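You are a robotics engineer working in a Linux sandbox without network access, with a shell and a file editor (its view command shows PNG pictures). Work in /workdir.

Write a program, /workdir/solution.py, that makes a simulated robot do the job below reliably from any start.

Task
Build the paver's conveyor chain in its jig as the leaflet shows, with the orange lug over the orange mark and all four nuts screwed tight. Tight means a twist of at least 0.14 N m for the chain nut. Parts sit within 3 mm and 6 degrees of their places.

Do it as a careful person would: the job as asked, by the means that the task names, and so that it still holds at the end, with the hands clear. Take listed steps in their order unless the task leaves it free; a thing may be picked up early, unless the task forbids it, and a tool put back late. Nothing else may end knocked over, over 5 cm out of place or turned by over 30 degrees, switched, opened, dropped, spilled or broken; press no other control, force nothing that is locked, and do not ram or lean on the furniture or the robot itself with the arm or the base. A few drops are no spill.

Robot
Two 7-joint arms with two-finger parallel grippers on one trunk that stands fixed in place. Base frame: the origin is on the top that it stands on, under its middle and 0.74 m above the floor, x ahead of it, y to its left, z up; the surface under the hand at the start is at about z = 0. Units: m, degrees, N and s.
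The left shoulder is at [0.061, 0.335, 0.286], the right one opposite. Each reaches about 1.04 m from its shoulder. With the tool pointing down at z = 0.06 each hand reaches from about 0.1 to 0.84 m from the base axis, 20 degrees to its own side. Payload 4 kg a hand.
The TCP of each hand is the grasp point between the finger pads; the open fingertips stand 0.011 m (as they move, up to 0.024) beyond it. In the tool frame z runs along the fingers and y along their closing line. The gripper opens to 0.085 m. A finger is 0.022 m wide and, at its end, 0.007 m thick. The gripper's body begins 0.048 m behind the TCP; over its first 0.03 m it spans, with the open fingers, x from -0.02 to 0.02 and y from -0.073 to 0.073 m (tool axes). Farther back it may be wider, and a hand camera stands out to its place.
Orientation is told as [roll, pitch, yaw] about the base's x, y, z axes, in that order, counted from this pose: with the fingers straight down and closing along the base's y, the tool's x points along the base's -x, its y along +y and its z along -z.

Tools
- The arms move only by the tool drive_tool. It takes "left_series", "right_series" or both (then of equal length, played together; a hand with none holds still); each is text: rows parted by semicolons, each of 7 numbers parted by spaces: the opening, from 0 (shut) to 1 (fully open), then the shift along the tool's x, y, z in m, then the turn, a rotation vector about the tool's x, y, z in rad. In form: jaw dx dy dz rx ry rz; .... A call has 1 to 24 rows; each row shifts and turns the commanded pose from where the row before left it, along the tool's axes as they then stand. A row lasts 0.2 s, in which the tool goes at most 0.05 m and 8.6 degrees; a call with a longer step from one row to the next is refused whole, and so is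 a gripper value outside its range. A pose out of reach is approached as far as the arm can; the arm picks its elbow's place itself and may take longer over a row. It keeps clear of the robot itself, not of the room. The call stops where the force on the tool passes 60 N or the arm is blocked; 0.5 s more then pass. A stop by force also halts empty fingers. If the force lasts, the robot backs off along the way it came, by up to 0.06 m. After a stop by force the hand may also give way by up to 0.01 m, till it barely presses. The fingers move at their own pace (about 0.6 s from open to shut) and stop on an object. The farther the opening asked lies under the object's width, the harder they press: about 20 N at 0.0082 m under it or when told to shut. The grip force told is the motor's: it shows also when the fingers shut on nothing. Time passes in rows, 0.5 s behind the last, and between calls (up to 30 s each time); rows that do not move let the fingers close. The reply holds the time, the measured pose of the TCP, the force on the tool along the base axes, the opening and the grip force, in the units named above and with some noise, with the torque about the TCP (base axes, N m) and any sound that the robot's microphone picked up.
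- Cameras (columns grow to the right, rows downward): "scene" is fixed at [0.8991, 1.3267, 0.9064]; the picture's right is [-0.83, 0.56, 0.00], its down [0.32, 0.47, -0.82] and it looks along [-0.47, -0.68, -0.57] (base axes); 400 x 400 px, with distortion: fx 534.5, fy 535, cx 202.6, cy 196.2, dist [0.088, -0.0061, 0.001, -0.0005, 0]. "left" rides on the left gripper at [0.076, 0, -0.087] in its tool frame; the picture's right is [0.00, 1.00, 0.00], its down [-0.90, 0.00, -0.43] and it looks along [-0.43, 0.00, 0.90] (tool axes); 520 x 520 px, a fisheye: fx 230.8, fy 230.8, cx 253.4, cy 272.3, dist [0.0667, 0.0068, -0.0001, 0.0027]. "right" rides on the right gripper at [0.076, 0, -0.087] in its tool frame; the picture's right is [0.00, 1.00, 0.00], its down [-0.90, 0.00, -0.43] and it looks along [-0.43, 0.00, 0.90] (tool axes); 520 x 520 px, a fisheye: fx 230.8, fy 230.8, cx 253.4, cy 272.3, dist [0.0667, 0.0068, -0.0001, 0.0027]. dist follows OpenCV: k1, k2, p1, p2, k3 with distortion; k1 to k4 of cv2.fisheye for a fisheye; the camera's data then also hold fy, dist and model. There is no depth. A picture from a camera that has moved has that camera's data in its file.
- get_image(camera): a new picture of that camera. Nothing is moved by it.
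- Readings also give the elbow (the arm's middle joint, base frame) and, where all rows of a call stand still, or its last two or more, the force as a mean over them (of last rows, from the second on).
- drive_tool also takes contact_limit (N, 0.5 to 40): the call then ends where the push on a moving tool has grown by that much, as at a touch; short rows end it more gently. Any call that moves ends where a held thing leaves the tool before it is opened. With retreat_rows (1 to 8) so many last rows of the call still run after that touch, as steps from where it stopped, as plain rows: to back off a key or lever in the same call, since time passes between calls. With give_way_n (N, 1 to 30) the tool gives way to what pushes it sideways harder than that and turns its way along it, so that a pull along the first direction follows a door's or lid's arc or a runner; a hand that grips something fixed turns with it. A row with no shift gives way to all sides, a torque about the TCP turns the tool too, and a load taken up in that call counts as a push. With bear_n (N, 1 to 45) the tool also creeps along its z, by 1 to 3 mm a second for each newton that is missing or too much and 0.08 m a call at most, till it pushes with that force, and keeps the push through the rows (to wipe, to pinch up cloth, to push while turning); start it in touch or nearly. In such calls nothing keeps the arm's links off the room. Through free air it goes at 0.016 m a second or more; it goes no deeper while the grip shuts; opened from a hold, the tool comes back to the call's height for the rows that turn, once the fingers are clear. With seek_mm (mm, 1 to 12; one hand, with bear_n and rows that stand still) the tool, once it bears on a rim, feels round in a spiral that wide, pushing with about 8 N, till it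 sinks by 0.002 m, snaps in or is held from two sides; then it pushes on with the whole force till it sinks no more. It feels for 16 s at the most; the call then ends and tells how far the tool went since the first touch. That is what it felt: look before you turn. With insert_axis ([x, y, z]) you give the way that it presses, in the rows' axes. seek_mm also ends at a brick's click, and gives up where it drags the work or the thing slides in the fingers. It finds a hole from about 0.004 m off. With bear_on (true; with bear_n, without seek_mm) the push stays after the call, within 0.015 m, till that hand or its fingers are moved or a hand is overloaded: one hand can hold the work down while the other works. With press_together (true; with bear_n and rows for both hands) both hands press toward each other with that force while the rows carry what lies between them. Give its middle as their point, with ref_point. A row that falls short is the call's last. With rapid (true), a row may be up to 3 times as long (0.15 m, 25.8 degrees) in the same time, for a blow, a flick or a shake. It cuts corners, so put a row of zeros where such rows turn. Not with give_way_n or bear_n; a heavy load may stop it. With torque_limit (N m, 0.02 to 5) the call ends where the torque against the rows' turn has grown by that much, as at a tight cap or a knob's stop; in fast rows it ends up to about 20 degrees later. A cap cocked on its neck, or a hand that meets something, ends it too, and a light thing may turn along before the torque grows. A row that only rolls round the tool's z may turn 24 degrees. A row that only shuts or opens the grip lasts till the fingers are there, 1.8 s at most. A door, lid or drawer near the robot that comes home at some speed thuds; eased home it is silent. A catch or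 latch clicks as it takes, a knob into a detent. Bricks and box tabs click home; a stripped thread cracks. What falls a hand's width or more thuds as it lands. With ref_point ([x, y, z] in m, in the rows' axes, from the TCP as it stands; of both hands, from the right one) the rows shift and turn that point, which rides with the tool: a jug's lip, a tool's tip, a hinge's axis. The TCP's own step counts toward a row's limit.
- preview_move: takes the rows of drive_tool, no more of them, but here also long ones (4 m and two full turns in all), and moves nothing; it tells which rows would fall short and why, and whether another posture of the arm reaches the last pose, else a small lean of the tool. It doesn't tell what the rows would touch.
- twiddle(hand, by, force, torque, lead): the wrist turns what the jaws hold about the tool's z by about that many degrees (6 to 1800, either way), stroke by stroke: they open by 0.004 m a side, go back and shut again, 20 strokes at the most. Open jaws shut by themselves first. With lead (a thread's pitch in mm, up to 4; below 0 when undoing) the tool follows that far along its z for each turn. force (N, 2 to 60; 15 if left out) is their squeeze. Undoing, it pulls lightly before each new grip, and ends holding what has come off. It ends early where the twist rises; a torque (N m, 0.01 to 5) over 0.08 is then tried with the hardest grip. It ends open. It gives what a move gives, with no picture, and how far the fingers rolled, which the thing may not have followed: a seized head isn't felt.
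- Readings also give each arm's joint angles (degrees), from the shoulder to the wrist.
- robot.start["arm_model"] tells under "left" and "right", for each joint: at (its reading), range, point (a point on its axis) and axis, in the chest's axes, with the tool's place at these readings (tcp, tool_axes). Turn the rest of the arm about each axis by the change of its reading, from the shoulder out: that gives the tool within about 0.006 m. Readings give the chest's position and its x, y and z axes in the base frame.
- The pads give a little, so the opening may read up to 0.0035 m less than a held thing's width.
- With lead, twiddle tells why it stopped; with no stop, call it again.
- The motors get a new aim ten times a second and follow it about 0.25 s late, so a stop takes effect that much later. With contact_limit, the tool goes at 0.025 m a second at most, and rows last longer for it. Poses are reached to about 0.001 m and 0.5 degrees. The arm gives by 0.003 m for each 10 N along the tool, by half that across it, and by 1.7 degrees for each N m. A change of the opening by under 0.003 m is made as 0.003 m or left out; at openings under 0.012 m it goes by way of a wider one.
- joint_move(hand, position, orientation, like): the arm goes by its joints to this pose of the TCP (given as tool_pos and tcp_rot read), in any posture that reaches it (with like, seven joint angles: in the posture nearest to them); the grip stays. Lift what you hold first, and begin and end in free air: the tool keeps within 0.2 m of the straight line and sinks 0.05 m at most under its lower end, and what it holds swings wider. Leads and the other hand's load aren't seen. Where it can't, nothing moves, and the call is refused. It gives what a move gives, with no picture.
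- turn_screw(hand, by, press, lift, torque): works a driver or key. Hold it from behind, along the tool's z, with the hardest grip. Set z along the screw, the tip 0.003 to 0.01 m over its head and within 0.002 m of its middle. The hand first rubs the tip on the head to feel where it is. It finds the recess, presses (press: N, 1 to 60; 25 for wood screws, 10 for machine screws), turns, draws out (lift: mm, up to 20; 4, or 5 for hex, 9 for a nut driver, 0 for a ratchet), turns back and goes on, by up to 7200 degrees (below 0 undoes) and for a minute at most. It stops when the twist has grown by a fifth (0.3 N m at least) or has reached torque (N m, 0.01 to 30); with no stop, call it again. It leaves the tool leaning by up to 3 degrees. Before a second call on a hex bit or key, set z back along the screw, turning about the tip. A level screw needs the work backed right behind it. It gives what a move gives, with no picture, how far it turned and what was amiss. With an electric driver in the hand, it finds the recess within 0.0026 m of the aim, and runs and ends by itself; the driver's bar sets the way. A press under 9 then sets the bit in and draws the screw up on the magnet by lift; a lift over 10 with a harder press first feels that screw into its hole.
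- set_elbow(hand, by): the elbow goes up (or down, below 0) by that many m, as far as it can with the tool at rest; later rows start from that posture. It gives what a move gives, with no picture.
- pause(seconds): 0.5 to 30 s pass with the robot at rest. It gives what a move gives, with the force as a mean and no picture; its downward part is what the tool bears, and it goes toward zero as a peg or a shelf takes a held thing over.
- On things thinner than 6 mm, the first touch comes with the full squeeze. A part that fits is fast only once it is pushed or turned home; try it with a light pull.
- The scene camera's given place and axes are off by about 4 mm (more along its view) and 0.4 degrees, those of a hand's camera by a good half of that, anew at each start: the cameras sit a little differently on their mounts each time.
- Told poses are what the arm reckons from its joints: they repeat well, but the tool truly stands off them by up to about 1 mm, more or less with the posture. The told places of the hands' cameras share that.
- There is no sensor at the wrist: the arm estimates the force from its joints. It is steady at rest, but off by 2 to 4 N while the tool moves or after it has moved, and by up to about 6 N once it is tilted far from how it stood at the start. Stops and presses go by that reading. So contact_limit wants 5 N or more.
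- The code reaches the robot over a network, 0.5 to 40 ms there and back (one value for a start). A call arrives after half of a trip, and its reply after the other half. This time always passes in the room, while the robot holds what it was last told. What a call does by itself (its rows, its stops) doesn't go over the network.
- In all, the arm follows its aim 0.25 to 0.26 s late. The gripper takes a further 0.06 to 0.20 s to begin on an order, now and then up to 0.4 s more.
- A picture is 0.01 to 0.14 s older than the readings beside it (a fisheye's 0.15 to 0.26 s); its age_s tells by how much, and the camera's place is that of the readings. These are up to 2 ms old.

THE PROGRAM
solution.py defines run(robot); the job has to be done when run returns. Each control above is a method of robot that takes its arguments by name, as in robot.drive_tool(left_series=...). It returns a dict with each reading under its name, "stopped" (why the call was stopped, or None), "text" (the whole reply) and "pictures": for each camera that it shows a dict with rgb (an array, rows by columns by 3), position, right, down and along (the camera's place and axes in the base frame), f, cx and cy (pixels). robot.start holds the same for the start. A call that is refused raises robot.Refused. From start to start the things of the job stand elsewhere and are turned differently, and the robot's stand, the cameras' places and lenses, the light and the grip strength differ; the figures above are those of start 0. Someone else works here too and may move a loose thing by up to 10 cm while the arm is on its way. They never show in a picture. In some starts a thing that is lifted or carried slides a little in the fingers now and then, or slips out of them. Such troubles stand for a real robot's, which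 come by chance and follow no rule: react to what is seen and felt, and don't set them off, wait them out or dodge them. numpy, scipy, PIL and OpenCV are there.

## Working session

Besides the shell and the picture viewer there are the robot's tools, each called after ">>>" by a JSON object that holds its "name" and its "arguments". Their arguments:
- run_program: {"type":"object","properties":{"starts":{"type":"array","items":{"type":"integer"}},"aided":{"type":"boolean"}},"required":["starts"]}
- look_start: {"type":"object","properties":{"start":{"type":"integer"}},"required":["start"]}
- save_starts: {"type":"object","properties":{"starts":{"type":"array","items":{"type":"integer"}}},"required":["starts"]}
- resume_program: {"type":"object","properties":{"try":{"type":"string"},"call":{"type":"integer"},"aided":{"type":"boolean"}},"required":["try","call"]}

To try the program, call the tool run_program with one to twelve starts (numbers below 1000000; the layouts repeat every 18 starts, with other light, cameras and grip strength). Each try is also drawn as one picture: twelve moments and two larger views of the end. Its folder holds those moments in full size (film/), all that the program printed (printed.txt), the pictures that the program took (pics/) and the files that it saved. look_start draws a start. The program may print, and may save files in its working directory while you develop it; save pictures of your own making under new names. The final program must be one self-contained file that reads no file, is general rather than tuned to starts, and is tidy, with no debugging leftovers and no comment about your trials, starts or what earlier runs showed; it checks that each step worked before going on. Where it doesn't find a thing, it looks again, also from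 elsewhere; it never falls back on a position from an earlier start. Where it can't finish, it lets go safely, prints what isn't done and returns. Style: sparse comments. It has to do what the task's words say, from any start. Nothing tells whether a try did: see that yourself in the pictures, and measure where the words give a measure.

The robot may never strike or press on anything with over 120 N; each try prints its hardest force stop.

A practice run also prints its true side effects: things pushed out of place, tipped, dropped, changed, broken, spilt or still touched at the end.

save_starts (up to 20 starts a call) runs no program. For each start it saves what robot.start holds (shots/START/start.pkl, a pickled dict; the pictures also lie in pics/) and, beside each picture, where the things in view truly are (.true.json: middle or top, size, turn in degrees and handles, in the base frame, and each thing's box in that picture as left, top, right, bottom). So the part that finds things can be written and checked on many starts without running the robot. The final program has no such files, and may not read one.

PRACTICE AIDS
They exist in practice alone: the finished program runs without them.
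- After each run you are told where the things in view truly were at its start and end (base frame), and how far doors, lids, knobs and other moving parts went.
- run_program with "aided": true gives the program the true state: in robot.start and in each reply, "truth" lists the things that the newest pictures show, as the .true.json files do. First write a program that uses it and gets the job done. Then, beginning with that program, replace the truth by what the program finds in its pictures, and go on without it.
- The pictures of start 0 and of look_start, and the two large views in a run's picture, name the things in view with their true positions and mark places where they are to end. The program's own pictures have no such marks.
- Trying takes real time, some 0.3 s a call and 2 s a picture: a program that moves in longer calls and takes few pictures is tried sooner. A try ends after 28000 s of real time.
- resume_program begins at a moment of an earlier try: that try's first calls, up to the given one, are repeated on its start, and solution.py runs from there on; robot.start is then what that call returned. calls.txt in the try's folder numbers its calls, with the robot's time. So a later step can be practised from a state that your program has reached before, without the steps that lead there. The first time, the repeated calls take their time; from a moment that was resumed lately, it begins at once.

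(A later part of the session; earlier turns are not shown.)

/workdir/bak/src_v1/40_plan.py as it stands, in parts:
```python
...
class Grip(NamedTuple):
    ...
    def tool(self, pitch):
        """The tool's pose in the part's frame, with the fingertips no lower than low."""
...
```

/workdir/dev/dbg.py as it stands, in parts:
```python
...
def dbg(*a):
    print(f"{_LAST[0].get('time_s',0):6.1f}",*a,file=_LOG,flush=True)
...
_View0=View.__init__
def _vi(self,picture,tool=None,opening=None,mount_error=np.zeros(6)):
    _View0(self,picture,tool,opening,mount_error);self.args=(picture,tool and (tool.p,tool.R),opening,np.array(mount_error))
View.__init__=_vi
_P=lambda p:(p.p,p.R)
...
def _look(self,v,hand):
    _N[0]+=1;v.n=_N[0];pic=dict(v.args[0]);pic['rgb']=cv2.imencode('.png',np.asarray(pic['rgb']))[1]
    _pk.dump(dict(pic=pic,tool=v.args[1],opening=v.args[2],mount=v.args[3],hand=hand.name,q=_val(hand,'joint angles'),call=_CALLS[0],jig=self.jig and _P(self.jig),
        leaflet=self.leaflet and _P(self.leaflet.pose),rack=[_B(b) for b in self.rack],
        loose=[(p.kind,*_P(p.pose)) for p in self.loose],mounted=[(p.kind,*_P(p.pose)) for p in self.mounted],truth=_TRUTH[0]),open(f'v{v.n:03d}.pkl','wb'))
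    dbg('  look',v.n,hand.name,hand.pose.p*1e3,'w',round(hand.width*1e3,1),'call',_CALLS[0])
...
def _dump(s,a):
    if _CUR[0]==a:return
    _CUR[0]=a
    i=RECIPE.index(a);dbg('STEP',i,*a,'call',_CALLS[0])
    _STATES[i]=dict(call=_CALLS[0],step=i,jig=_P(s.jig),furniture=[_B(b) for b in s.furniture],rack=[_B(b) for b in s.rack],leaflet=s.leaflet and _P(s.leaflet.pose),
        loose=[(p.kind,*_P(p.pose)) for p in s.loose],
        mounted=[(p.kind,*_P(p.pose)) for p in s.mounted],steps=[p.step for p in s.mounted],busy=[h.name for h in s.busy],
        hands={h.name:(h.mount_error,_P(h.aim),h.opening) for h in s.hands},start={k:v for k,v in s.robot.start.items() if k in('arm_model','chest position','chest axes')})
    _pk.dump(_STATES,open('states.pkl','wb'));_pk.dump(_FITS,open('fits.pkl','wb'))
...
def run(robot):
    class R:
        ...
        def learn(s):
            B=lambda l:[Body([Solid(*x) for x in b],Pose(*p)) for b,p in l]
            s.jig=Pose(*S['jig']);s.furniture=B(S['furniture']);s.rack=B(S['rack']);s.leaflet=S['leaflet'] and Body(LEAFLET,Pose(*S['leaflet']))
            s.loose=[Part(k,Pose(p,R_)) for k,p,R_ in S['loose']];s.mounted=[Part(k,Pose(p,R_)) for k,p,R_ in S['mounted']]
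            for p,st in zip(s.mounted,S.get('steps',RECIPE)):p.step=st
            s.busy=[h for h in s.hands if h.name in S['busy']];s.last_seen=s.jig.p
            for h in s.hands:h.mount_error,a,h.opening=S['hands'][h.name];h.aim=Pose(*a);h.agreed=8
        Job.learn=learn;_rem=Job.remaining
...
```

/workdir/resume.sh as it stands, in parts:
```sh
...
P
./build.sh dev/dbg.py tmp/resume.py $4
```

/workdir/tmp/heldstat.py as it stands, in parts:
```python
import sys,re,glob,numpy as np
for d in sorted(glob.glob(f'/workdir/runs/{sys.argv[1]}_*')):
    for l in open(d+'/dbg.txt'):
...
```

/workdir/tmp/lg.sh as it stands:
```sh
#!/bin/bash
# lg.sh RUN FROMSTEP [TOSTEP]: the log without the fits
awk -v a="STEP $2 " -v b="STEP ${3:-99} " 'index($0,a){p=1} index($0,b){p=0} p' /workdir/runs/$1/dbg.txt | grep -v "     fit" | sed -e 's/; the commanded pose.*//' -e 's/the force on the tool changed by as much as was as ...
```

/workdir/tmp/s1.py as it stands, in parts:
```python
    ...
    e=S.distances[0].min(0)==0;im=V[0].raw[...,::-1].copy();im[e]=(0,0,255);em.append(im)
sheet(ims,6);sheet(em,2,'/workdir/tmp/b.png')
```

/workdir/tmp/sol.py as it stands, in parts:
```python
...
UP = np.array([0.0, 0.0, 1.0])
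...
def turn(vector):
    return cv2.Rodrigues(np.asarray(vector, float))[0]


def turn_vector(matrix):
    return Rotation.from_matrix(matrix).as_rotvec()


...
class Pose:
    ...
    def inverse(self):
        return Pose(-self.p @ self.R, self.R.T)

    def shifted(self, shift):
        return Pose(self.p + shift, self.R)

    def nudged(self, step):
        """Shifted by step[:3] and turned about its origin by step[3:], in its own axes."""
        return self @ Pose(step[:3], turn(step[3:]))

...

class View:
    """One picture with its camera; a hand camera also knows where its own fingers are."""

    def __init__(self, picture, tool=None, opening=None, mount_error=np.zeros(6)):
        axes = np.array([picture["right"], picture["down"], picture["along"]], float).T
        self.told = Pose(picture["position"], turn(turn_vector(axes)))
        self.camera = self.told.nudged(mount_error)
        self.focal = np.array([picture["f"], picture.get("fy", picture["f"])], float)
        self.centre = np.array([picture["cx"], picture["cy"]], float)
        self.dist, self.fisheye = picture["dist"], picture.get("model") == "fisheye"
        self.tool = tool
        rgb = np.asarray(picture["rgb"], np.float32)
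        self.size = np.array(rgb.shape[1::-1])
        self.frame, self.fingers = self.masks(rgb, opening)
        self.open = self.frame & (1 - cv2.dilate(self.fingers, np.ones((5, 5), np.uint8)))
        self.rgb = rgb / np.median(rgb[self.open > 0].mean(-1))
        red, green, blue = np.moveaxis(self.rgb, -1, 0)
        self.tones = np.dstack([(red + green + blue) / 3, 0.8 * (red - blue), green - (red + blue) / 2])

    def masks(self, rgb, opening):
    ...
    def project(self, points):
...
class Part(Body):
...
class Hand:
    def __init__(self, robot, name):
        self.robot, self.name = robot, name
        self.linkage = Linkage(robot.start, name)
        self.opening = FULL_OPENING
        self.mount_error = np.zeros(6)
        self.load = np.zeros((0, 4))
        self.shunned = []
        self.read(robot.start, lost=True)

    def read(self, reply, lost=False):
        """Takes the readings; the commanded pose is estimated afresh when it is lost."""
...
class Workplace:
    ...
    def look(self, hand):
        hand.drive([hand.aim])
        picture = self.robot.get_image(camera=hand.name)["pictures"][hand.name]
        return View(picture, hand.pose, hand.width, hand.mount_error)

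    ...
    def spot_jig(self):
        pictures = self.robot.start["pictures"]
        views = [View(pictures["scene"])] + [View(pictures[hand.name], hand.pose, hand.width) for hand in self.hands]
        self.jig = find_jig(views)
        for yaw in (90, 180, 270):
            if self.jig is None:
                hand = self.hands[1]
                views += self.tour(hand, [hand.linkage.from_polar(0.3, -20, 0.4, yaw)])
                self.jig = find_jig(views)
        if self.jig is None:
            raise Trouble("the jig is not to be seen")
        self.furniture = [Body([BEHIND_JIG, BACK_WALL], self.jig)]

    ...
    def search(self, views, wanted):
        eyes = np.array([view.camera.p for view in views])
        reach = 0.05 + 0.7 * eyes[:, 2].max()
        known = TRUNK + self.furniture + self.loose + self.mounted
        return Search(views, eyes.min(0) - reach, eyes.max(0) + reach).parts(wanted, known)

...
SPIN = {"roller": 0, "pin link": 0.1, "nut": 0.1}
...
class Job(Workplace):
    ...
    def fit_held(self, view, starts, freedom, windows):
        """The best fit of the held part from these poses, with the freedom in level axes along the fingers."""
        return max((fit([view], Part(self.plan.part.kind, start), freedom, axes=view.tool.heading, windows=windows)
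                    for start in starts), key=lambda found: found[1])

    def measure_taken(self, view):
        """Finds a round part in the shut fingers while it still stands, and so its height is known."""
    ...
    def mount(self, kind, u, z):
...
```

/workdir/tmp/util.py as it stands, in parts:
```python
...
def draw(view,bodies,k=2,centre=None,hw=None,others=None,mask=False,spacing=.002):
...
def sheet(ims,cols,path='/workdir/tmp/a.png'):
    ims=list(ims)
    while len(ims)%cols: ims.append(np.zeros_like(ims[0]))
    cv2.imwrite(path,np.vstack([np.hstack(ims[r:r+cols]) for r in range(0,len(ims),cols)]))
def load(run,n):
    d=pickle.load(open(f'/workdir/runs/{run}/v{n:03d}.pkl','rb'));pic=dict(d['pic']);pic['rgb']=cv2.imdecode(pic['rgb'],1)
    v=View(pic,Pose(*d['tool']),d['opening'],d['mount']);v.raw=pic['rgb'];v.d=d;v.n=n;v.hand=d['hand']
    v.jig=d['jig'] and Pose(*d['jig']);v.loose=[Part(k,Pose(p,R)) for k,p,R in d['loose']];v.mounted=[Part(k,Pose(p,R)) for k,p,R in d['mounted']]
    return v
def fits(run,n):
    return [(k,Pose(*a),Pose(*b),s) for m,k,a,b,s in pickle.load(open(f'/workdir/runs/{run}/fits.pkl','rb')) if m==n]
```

View /workdir/runs/019_start70/film.png

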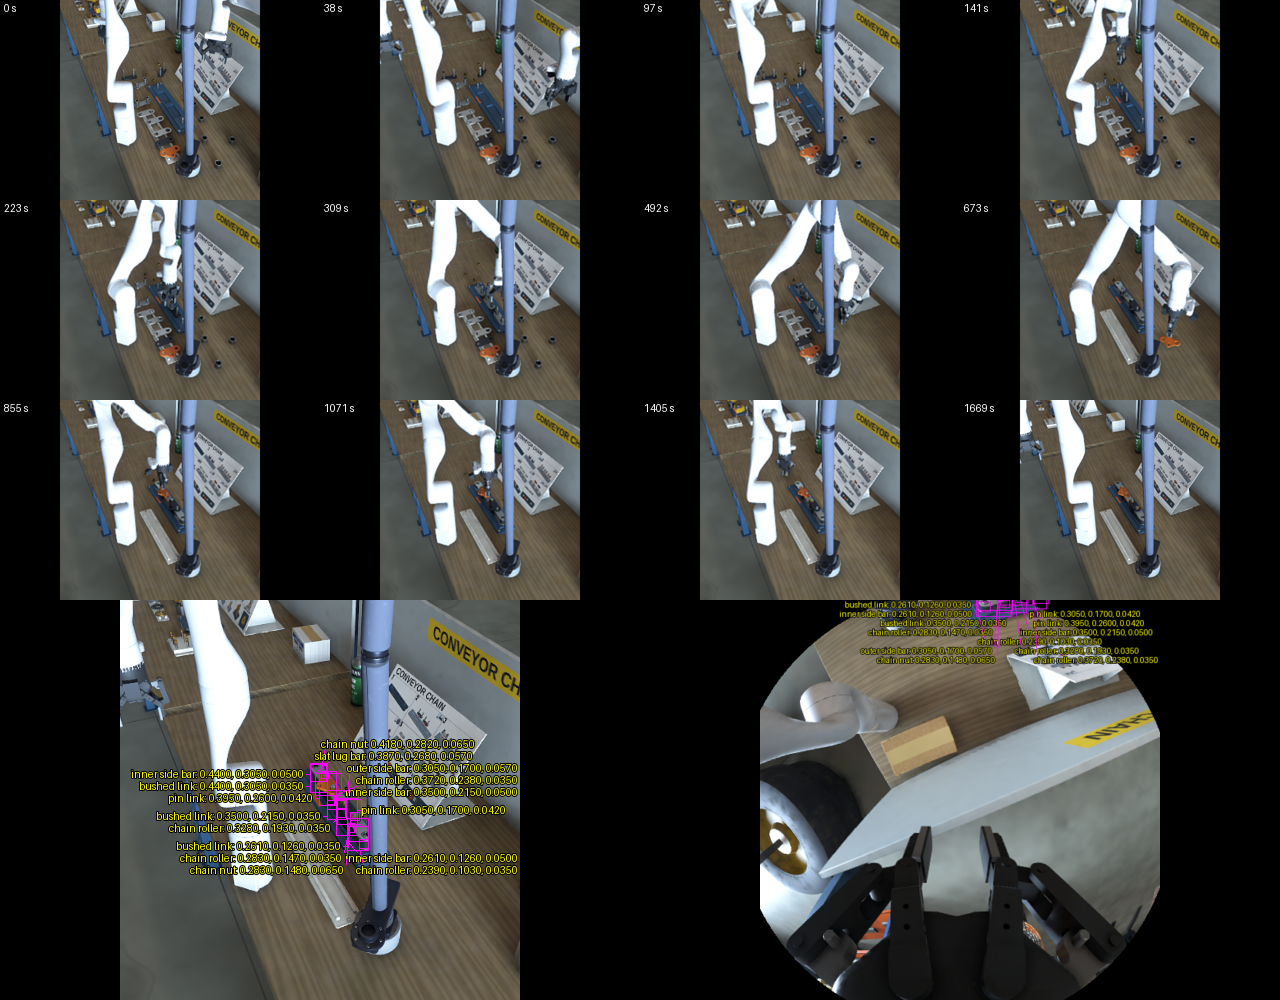

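```bash
cd /workdir/tmp; cat > endv.py <<'P'
from util import *
import glob,os
ims=[]
for d in sorted(glob.glob(f'/workdir/runs/{sys.argv[1]}_*')):
    run=d.split('/')[-1];n=max(int(os.path.basename(f)[1:4]) for f in glob.glob(d+'/v*.pkl'));v=load(run,n)
    # lay the picture flat on the plane of the nuts
    u,w=np.meshgrid(np.arange(-.2,.2,.0007),np.arange(.065,-.05,-.0007));px=v.project(v.jig(np.dstack([u,w,np.full(u.shape,.065)]))).astype(np.float32)
    im=cv2.remap(v.raw[...,::-1].copy(),px[...,0],px[...,1],cv2.INTER_CUBIC);cv2.putText(im,run[-2:],(3,18),0,.6,(0,255,255),2);ims.append(im)
sheet(ims,2,'/workdir/tmp/b.png')
P
python endv.py 019
cat > nb.py <<'P'
from util import *
ims=[]
for run,n in (('019_start67',104),('019_start69',95),('019_start69',104),('019_start72',109),('019_start70',132),('019_start73',106)):
    for m in (n-1,n):
        v=load(run,m);F=[f for f in fits(run,m) if f[0]=='nut'];p=max(F,key=lambda f:f[3]);print(run,m,(v.tool.inverse()@p[2]).p*1e3,[round(f[3],2) for f in F],v.d['opening'])
        c=v.tool((0,0,.02));ims+=[draw(v,[],4,c,36),draw(v,[Part('nut',p[2])],4,c,36)]
sheet(ims,4)
P
python nb.py
```

```text
019_start67 103 [-0.26 -0.41 25.9 ] [0.7, 0.38, 0.49, 0.64, 0.41] 0.0186
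019_start67 104 [-0.26 -0.22 23.33] [0.74, 0.4, 0.41, 0.78] 0.0186
019_start69 94 [ 0.29  0.84 25.6 ] [0.67, 0.36, 0.51, 0.63, 0.44] 0.0189
019_start69 95 [ 0.29  0.36 27.56] [0.85, 0.86, 0.6, 0.53] 0.0189
019_start69 103 [-0.35  0.82 26.4 ] [0.65, 0.32, 0.6, 0.4, 0.37] 0.0189
019_start69 104 [-0.34  0.88 28.38] [0.92, 0.87, 0.56, 0.46] 0.0189
019_start72 108 [-0.34 -0.76 25.8 ] [0.79, 0.42, 0.79, 0.82, 0.33] 0.0192
019_start72 109 [ 0.4  -0.38 23.58] [0.94, 0.4, 0.5, 0.92] 0.0192
019_start70 131 [ 1.58  0.62 25.8 ] [0.73, 0.6, 0.71, 0.48, 0.47] 0.0188
019_start70 132 [ 1.57  0.41 28.92] [0.94, 0.94, 0.59, 0.46] 0.0188
019_start73 105 [ 1.91  0.19 26.5 ] [0.84, 0.55, 0.82, 0.45, 0.5] 0.0189
019_start73 106 [ 1.91 -0.82 25.08] [0.93, 0.48, 0.43, 0.95] 0.0189
```

View /workdir/tmp/b.png

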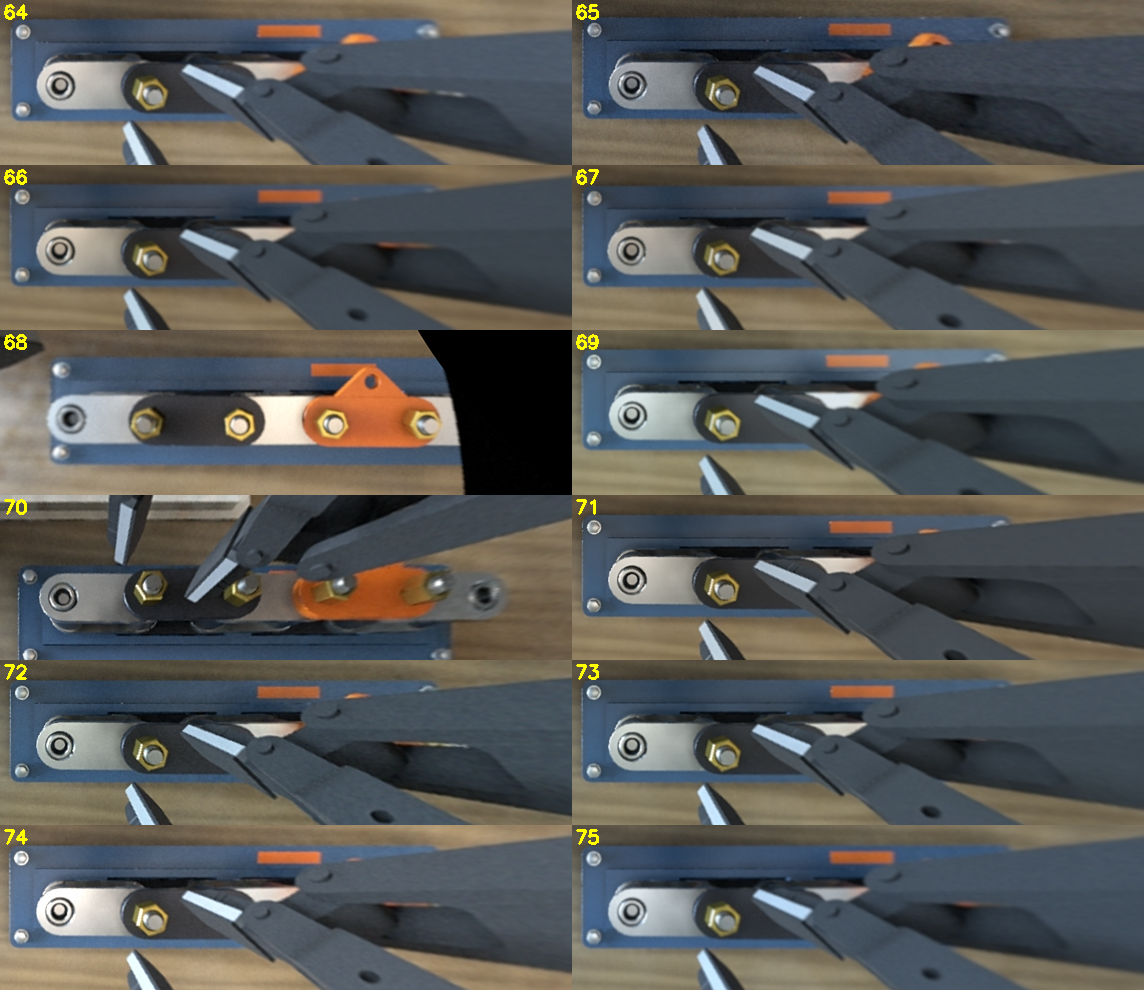

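View /workdir/tmp/a.png

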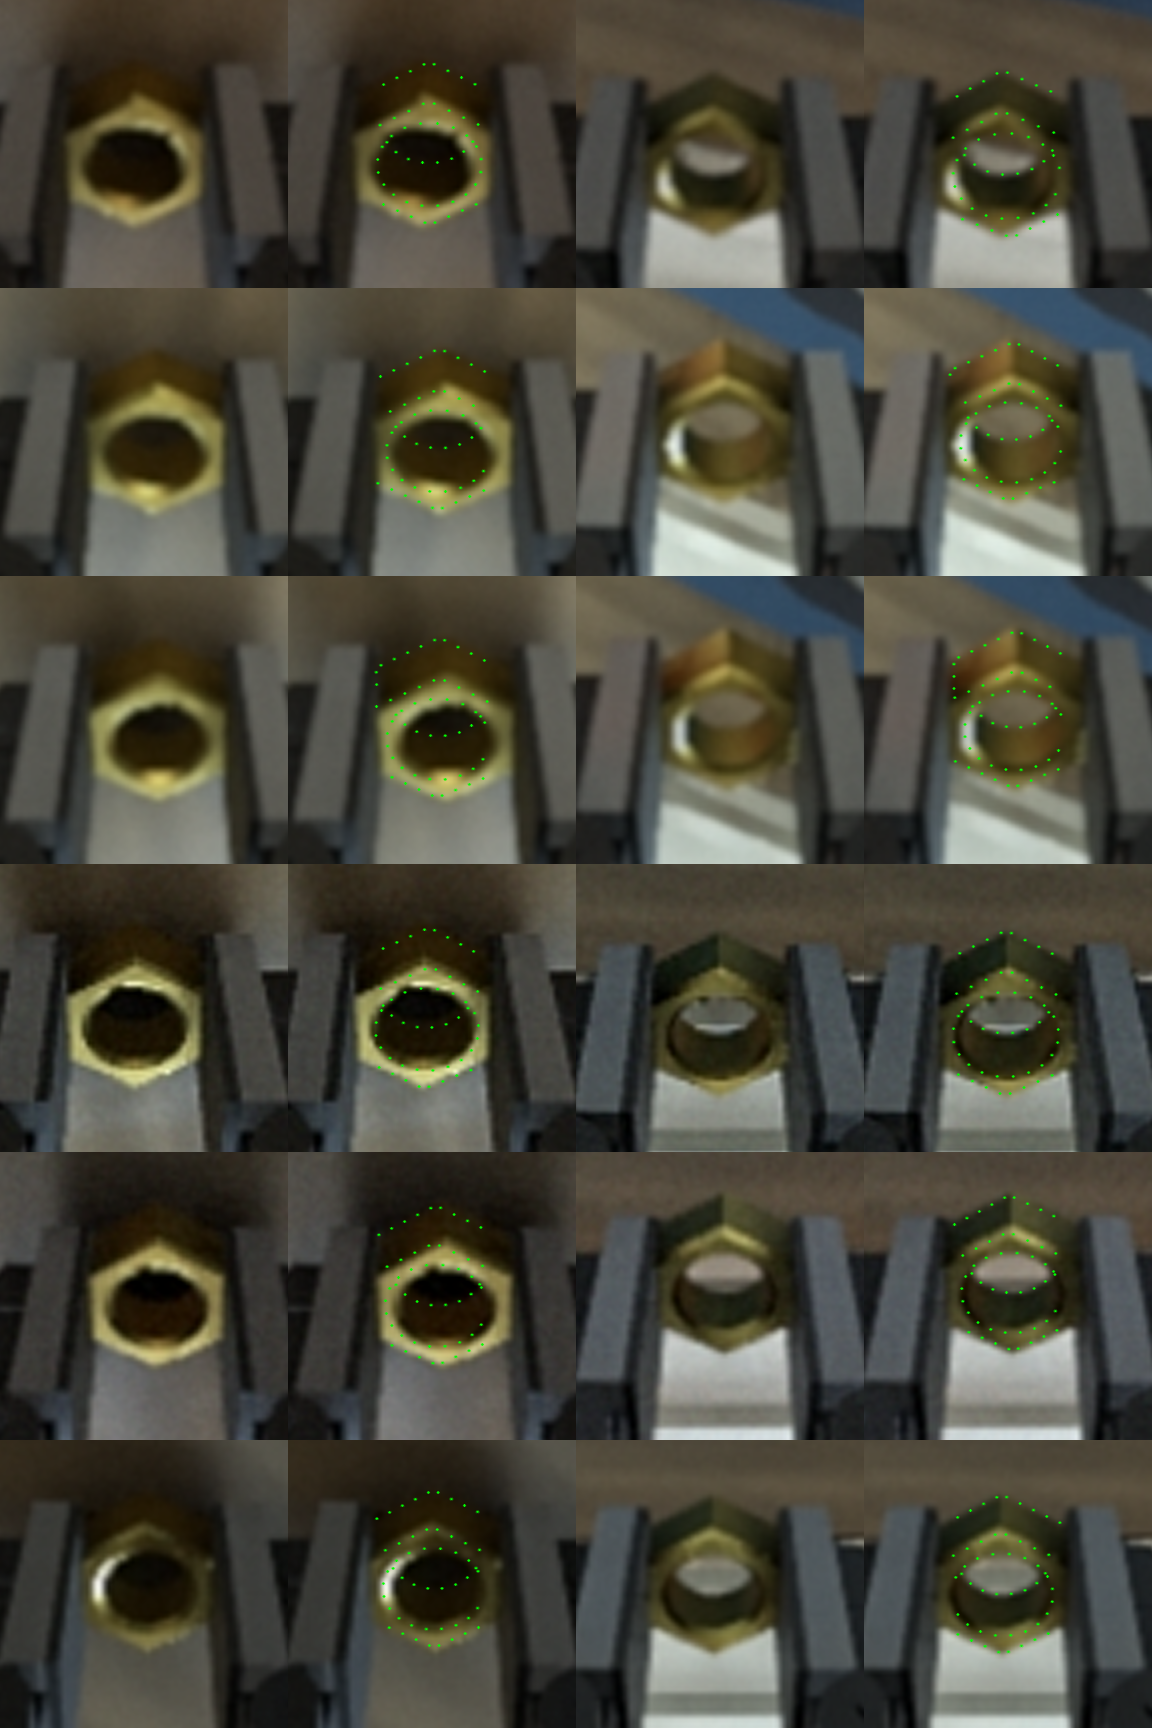

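```bash
cd /workdir/tmp; cat > rs.py <<'P'
from util import *
import re,glob
D={'roller':[],'nut':[]}
for d in sorted(glob.glob(f'/workdir/runs/{sys.argv[1]}_*')):
    L=open(d+'/dbg.txt').read().split('\n')
    for i,l in enumerate(L):
        if ' held ' in l and 'drive' not in l and 'TROUBLE' not in l or 'has slid' in l:
            F=[re.search(r'fit (\w+) \[([^\]]*)\] \[([^\]]*)\] \[([^\]]*)\] ([\d.]+)',m) for m in L[i-4:i]]
            if all(F) and F[0][1] in D and F[-1][1] in D:
                z0=float(F[0][2].split()[2]);b=max(F,key=lambda f:float(f[5]));dz=float(b[2].split()[2])+float(b[3].split()[2])-z0
                stop=[m for m in L[i+1:i+30] if 'drive' in m and 'STOP' in m][:1]
                D[F[0][1]].append((round(dz,1),d[-2:],L[i].split()[0],float(b[5])))
for k,v in D.items():
    dz=np.array([x[0] for x in v]);print(k,len(v),np.histogram(dz,np.arange(-8,5.1,1))[0],'bins from -8');print([x for x in v if abs(x[0])>1.4])
P
python rs.py 019; W=150 ./lg.sh 019_start70 5 11 | grep -B9 -A6 "gone home" | head -70
```

```text
roller 72 [ 0  0  0  0  1  2 12 12 23 18  4  0  0] bins from -8
[(1.6, '64', '333.0', 0.91), (1.5, '64', '358.7', 0.91), (1.7, '64', '443.6', 0.94), (-1.9, '65', '291.3', 0.79), (-2.8, '65', '362.3', 0.92), (-1.7, '67', '315.9', 0.66), (-1.6, '67', '342.7', 0.75), (-1.7, '67', '367.0', 0.76), (-3.9, '68', '427.1', 0.84), (1.9, '69', '316.6', 0.81), (1.5, '69', '367.1', 0.79), (2.3, '70', '330.4', 0.82), (2.9, '70', '387.4', 0.89), (2.5, '70', '460.7', 0.84), (2.3, '70', '498.7', 0.84), (1.9, '70', '522.2', 0.88), (-1.9, '72', '294.9', 0.81), (-1.7, '72', '321.1', 0.81), (-2.5, '72', '345.7', 0.74), (-1.8, '72', '371.7', 0.77), (-1.6, '73', '408.0', 0.65), (1.8, '73', '432.7', 0.83), (1.9, '75', '313.3', 0.9)]
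nut 60 [ 0  0  0  0  0  1 11 23 15  8  2  0  0] bins from -8
[(2.6, '67', '1176.7', 0.78), (-2.0, '69', '822.1', 0.86), (-1.7, '69', '844.0', 0.9), (-2.0, '69', '894.3', 0.92), (-3.0, '70', '1395.1', 0.94), (2.2, '72', '1249.2', 0.94)]
 380.8   look 63 left [182.9 -31.3  28.6] w 32.1 call 299
 380.8    taken [ 0.49  0.07 -0.17] [0.1  0.1  0.18]
 382.0     drive 3 z 118.6 miss [0.05 0.01 0.47] [ 0.1  -0.06 -0.06] F [-0.7  1.  -1.3] w 32.1 
 387.4   look 64 left [407.7 228.1 119.1] w 32.1 call 305
 387.4    held [0.49 1.36 2.76] [0.1  0.1  0.18]
 388.6     drive 2 z 118.7 miss [-0.26  0.07  0.34] [ 0. -0.  0.] F [0.5 0.2 0.3] w 32.1 
 392.9     drive 9 z 47.9 miss [0.44 0.87 2.53] [ 0.07 -0.07  0.  ] F [1.  3.8 6. ] w 32.1 
 394.9     jaws 0.046 w 46.1 0.1 F [-0.4  1.9  1.1]
 396.0     drive 3 z 111.6 miss [-0.29 -0.    0.96] [ 0.06 -0.07  0.  ] F [-1.   1.8 -1. ] w 46.1 
 396.0   TROUBLE in mount : the roller may not have gone home
 396.0  HUNT roller [418.9 283.3  50.4]
 400.6   look 65 left [418.8 282.8 150.7] w 85.3 call 314
 404.7   look 66 left [418.5 282.9 151. ] w 85.3 call 318
 408.9   look 67 left [419.1 282.8 150.9] w 85.3 call 322
 408.9    stray roller [418.9 283.3  50.4] [65, 66, 67] (array([419.03, 280.58,  21.82]), 'tilt 3', 'score 1.08')
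 408.9 STEP 7 roller 0.5 0.022 call 322
--
 455.1    taken [ 1.   -0.15  0.13] [ 0.1   0.   -0.17]
 456.4     drive 3 z 118.3 miss [-0.62 -0.56  0.98] [-0.08 -0.1   0.14] F [-0.7  0.4  1.2] w 31.6 
 460.7   look 74 left [363.3 185.  118.8] w 31.6 call 357
 460.7    held [1.   1.09 2.63] [ 0.1   0.   -0.17]
 461.9     drive 2 z 118.4 miss [-0.62  0.45  0.31] [-0.14  0.14  0.  ] F [-1.2  0.8 -0.8] w 31.6 
 466.4     drive 9 z 47.5 miss [-0.52  0.65  4.38] [-0.    0.14 -0.  ] F [0.4 1.8 1.9] w 31.6 STOP stopped in row 9 (left hand): touch
 467.1     drive 1 z 47.5 miss [0.   0.   4.28] [-0.07 -0.21  0.  ] F [-1.8  2.4 11.7] w 31.6 
 468.4     jaws 0.046 w 46.1 0.1 F [-0.1  1.2  1.1]
 469.6     drive 3 z 111.6 miss [ 0.   -0.3  -2.14] [-0.11 -0.18  0.  ] F [-0.7  2.   0.6] w 46.1 
 469.6   TROUBLE in mount : the roller may not have gone home
 469.6  HUNT roller [372.9 239.   51.8]
 472.1   look 75 left [373.2 238.2 148.2] w 84.8 call 366
 476.2   look 76 left [372.8 238.4 150.1] w 84.8 call 370
 480.4   look 77 left [372.8 238.3 149.8] w 84.8 call 374
 480.4    stray roller [372.9 239.   51.8] [75, 76, 77] (array([371.86, 236.02,  21.28]), 'tilt 1', 'score 1.13')
 480.4 STEP 8 roller -0.5 0.022 call 374
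```

```bash
cd /workdir/tmp; cat > nb.py <<'P'
from util import *
import re
ims=[]
def at(run,t):
    for l in open(f'/workdir/runs/{run}/dbg.txt'):
        if l.split()[0]==t and 'look' in l:return int(l.split()[2])
for run,t in (('019_start70','387.4'),('019_start70','460.7'),('019_start72','345.7'),('019_start68','427.1')):
    n=at(run,t)
    for m in (n-1,n):
        v=load(run,m);F=[f for f in fits(run,m) if f[0]=='roller'][:5 if m<n else 4];p=max(F,key=lambda f:f[3]);print(run,m,(v.tool.inverse()@p[2]).p*1e3,[round(f[3],2) for f in F],'cam in tool',(v.tool.inverse()@v.camera).p*1e3)
        c=v.tool((0,0,.015));ims+=[draw(v,[],3,c,50),draw(v,[Part('roller',p[2])],3,c,50)]
sheet(ims,4)
P
python nb.py
```

```text
019_start70 63 [-0.68  0.11 28.6 ] [0.84, 0.29, 0.46, 0.81, 0.89] cam in tool [ 78.79   1.24 -88.17]
019_start70 64 [-0.49  1.36 25.67] [0.6, 0.49, 0.31, 0.89] cam in tool [ 76.99   3.06 -88.25]
019_start70 73 [-1.   -0.15 28.3 ] [0.87, 0.35, 0.48, 0.82, 0.86] cam in tool [ 78.33   1.16 -88.44]
019_start70 74 [-1.    1.09 25.8 ] [0.7, 0.47, 0.35, 0.84] cam in tool [ 76.54   2.87 -87.98]
019_start72 58 [-1.36 -0.34 28.61] [0.85, 0.39, 0.63, 0.87, 0.39] cam in tool [ 74.02  -1.7  -85.85]
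019_start72 59 [-1.34 -0.95 31.11] [0.73, 0.74, 0.59, 0.41] cam in tool [ 76.32  -2.41 -85.56]
019_start68 69 [-1.57  0.71 28.1 ] [0.82, 0.31, 0.38, 0.79, 0.48] cam in tool [ 73.7    0.44 -81.81]
019_start68 70 [-1.57 -0.65 32.03] [0.34, 0.84, 0.82, 0.34] cam in tool [ 73.78  -1.85 -81.34]
```

View /workdir/tmp/a.png

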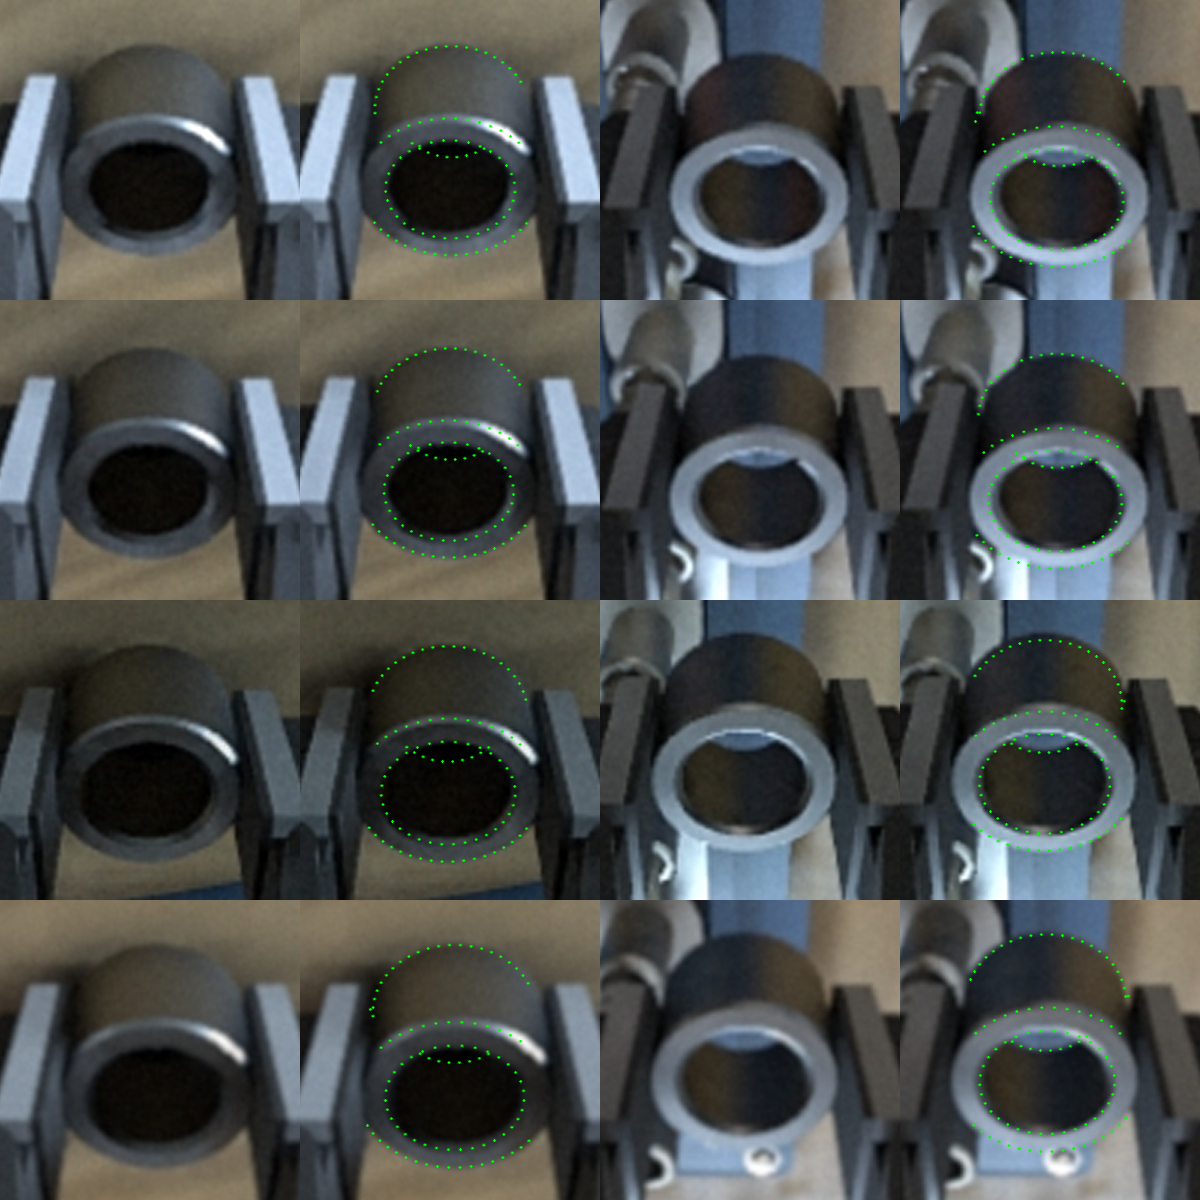

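```bash
cd /workdir/tmp; cat > co.py <<'P'
from util import *
import glob
for run in sys.argv[1:]:
  V=[]
  for f in sorted(glob.glob(f'/workdir/runs/{run}/v*.pkl')):
    d=pickle.load(open(f,'rb'));p=d['pic'];ax=np.array([p['right'],p['down'],p['along']],float).T
    V.append((d['hand'],Pose(*d['tool']),Pose(p['position'],turn(turn_vector(ax))),d['mount']))
  for h in('left','right'):
    W=[v for v in V if v[0]==h];rel=[t.inverse()@c for _,t,c,_ in W];P=np.array([r.p for r in rel])*1e3
    A=np.vstack([np.hstack([np.eye(3),t.R.T]) for _,t,_,_ in W]);x,*_=np.linalg.lstsq(np.vstack([A,np.diag([0,0,0,.01,.01,.3])]),np.append(P.ravel(),np.zeros(6)),rcond=None);res=(P.ravel()-A@x).reshape(-1,3)
    rv=np.degrees([turn_vector(r.R@rel[0].R.T) for r in rel]);y,*_=np.linalg.lstsq(np.vstack([A,np.diag([0,0,0,.01,.01,.3])]),np.append(rv.ravel(),np.zeros(6)),rcond=None);rr=(rv.ravel()-A@y).reshape(-1,3)
    print(run[-2:],h,len(W),'pos mean',P.mean(0),'sd',P.std(0),'fit tool',x[:3],'base',x[3:],'res',res.std(0),'\n     rot sd',rv.std(0),'base',y[3:],'res',rr.std(0),'mount',W[-1][3][:3]*1e3,np.degrees(W[-1][3][3:]))
P
python co.py 019_start70 019_start72 019_start68 019_start64
```

```text
70 left 129 pos mean [ 76.1    0.45 -86.53] sd [0.89 1.   0.19] fit tool [ 75.69   0.02 -87.02] base [ 0.73 -1.25 -0.51] res [0.16 0.17 0.16] 
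     rot sd [0.07 0.05 0.03] base [-0.03 -0.07  0.02] res [0.03 0.03 0.03] mount [ 1.63 -0.48 -2.04] [-0.15 -0.01 -0.09]
70 right 13 pos mean [ 75.79   0.09 -87.34] sd [0.24 0.32 0.12] fit tool [ 75.64   0.04 -87.4 ] base [ 0.32  0.22 -0.06] res [0.12 0.12 0.12] 
     rot sd [0.05 0.07 0.03] base [-0.03 -0.07 -0.03] res [0.03 0.03 0.03] mount [-0.16 -0.39 -3.79] [-0.29 -0.13  0.26]
72 left 95 pos mean [ 75.44  -0.4  -86.59] sd [0.72 0.76 0.18] fit tool [ 75.69   0.01 -86.95] base [-0.39  1.06 -0.36] res [0.17 0.18 0.16] 
     rot sd [0.04 0.04 0.03] base [ 0.04  0.01 -0.01] res [0.03 0.03 0.03] mount [-1.29 -0.34  0.81] [-0.07 -0.21 -0.14]
72 right 18 pos mean [ 75.61  -0.06 -87.34] sd [0.32 0.27 0.2 ] fit tool [ 75.75   0.05 -87.26] base [-0.35 -0.11  0.09] res [0.18 0.18 0.2 ] 
     rot sd [0.05 0.03 0.03] base [ 0.05 -0.    0.01] res [0.03 0.02 0.03] mount [ 1.54 -1.79 -1.59] [ 0.12 -0.08  0.34]
68 left 110 pos mean [ 75.19   0.   -86.53] sd [0.77 0.93 0.18] fit tool [ 75.69  -0.01 -86.86] base [-1.26  0.28 -0.3 ] res [0.17 0.16 0.14] 
     rot sd [0.05 0.05 0.03] base [-0.06 -0.03 -0.01] res [0.03 0.03 0.03] mount [-0.65 -1.18  5.04] [-0.14 -0.13 -0.09]
68 right 24 pos mean [ 75.59   0.03 -87.35] sd [0.25 0.27 0.11] fit tool [ 75.72  -0.03 -86.78] base [-0.13 -0.3   0.58] res [0.16 0.16 0.11] 
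     rot sd [0.05 0.04 0.03] base [-0.06 -0.02 -0.05] res [0.03 0.03 0.03] mount [ 0.95 -0.62  2.16] [ 0.02 -0.18  0.42]
64 left 86 pos mean [ 75.25   0.21 -86.53] sd [0.9  0.91 0.16] fit tool [ 75.7   -0.01 -86.8 ] base [-1.34 -0.24 -0.25] res [0.18 0.16 0.16] 
     rot sd [0.04 0.04 0.03] base [ 0.04 -0.   -0.02] res [0.03 0.03 0.03] mount [-0.2   0.58  0.83] [ 0.02  0.18 -0.08]
64 right 18 pos mean [ 75.63   0.16 -87.28] sd [0.22 0.24 0.14] fit tool [ 75.69   0.03 -87.4 ] base [ 0.03 -0.29 -0.12] res [0.16 0.14 0.14] 
     rot sd [0.04 0.04 0.03] base [ 0.04 -0.    0.01] res [0.03 0.03 0.03] mount [ 1.01 -1.34  2.93] [-0.12 -0.16  0.16]
```

```bash
cd /workdir && python - <<'P'
def sub(path, old, new):
    s=open(path).read()
    assert s.count(old)==1,(path,old[:60],s.count(old))
    open(path,'w').write(s.replace(old,new))
V='src/20_vision.py';J='src/50_job.py';A='src/30_arm.py';D='dev/dbg.py'
sub(V,'''class View:
    """One picture with its camera; a hand camera also knows where its own fingers are."""

    def __init__(self, picture, tool=None, opening=None, mount_error=np.zeros(6)):
        axes = np.array([picture["right"], picture["down"], picture["along"]], float).T
        self.told = Pose(picture["position"], turn(turn_vector(axes)))
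        self.camera = self.told.nudged(mount_error)
''','''def camera_pose(picture):
    axes = np.array([picture["right"], picture["down"], picture["along"]], float).T
    return Pose(picture["position"], turn(turn_vector(axes)))


class View:
    """One picture with its camera. A hand's camera is placed by its tool, so that the two agree."""

    def __init__(self, picture, hand=None):
        self.tool = hand and hand.pose
        self.told = hand.pose @ hand.mount if hand else camera_pose(picture)
        self.camera = self.told.nudged(hand.mount_error) if hand else self.told
''')
sub(V,"        self.tool = tool\n","")
sub(V,"self.masks(rgb, opening)","self.masks(rgb, hand and hand.width)")
sub(A,'''        self.mount_error = np.zeros(6)
''','')
sub(A,'''        self.read(robot.start, lost=True)
''','''        self.read(robot.start, lost=True)
        self.mount, self.mount_error = self.pose.inverse() @ camera_pose(robot.start["pictures"][name]), np.zeros(6)
''')
sub(J,"return View(picture, hand.pose, hand.width, hand.mount_error)","return View(picture, hand)")
sub(J,"View(pictures[hand.name], hand.pose, hand.width)","View(pictures[hand.name], hand)")
sub(D,'''def _vi(self,picture,tool=None,opening=None,mount_error=np.zeros(6)):
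    _View0(self,picture,tool,opening,mount_error);self.args=(picture,tool and (tool.p,tool.R),opening,np.array(mount_error))''','''def _vi(self,picture,h=None):
    _View0(self,picture,h);self.args=h and (picture,(h.pose.p,h.pose.R),h.width,np.array(h.mount_error),(h.mount.p,h.mount.R))''')
sub(D,"mount=v.args[3],hand","mount=v.args[3],nominal=v.args[4],hand")
sub(D,"hands={h.name:(h.mount_error,","mounts={h.name:_P(h.mount) for h in s.hands},hands={h.name:(h.mount_error,")
sub(D,"            for h in s.hands:h.mount_error,","            for h in s.hands:h.mount=Pose(*S['mounts'][h.name]) if 'mounts' in S else Pose((.0757,0,-.0867),h.mount.R)\n            for h in s.hands:h.mount_error,")
sub('tmp/util.py',"def load(run,n):","from types import SimpleNamespace as NS\ndef load(run,n,rigid=False):")
sub('tmp/util.py',"    v=View(pic,Pose(*d['tool']),d['opening'],d['mount']);","""    tool=Pose(*d['tool']);m=Pose(*d['nominal']) if 'nominal' in d else tool.inverse()@camera_pose(pic)
    if rigid and 'nominal' not in d:m=Pose((.0757,0,-.0866 if d['hand']=='left' else -.0873),m.R)
    v=View(pic,NS(pose=tool,width=d['opening'],mount=m,mount_error=d['mount']));""")
P
cat src/[0-9]*.py > tmp/sol.py; cd tmp; cat > rs2.py <<'P'
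from util import *
import re,glob
D={'roller':[],'nut':[]}
for d in sorted(glob.glob(f'/workdir/runs/{sys.argv[1]}_*')):
    L=open(d+'/dbg.txt').read().split('\n');run=d.split('/')[-1];looks=[(i,int(l.split()[2])) for i,l in enumerate(L) if ' look ' in l]
    for i,l in enumerate(L):
        if '  taken' in l:
            n=[n for j,n in looks if j<i][-1];F=fits(run,n);kind=F[0][0];G=fits(run,n+1)
            if len(G)<4 or G[0][0]!=kind or G[3][0]!=kind:continue
            a,b=load(run,n,True),load(run,n+1,True);j=Job.__new__(Job);j.plan=NS(part=Part(kind,Pose()),hand=NS())
            a0=load(run,n);h0=a.tool.inverse()@F[0][1].shifted(a.camera.p-a0.camera.p);j.held=h0;j.measure_taken(a);h1=j.held
            t=b.tool@h1;p,s=j.fit_held(b,[t.shifted(z*UP) for z in (0,-.003,-.006,.003)],(0,.001,.003,0,0,SPIN[kind]),(4,2,1.5,1.5));h2=b.tool.inverse()@p
            D[kind].append((round((p.p-t.p)[2]*1e3,1),round((h2.p-h1.p)[1]*1e3,1),round(h1.p[0]*1e3,1),round(h1.p[1]*1e3,1),d[-2:],n+1,round(s,2)))
for k,v in D.items():
    x=np.array([x[:4] for x in v]);print(k,len(v),'dz dy x y mean',x.mean(0),'sd',x.std(0),np.histogram(x[:,0],np.arange(-8,5.1,1))[0],'bins from -8');print([tuple(map(float,x[:4]))+x[4:] for x in v if abs(x[0])>1.0])
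P
python rs2.py 019
```

```text
roller 72 dz dy x y mean [ 0.07  0.14 -0.28 -0.  ] sd [0.7  0.24 2.1  0.28] [ 0  0  0  0  0  2  0 26 39  5  0  0  0] bins from -8
[(-2.8, -0.2, -0.6, 0.3, '65', 63, 0.93), (1.1, 0.1, -0.9, 0.2, '66', 55, 0.84), (1.3, 0.3, -0.4, 0.0, '68', 53, 0.83), (1.2, 0.4, 1.2, -0.2, '68', 62, 0.89), (-3.0, 0.2, -0.6, -0.3, '68', 70, 0.85)]
nut 60 dz dy x y mean [-0.23  0.03 -0.12 -0.08] sd [0.53 0.51 1.02 0.59] [ 0  0  0  0  0  0  5 30 25  0  0  0  0] bins from -8
[(-1.2, -0.9, -0.3, 0.4, '66', 91, 0.89), (-1.5, -0.1, -1.7, -0.0, '66', 104, 0.91), (-1.5, -1.4, -0.1, 1.2, '67', 96, 0.78), (-1.1, -0.6, 1.0, 1.0, '68', 121, 0.95), (-1.3, 0.2, -1.3, -0.1, '75', 99, 0.84)]
```

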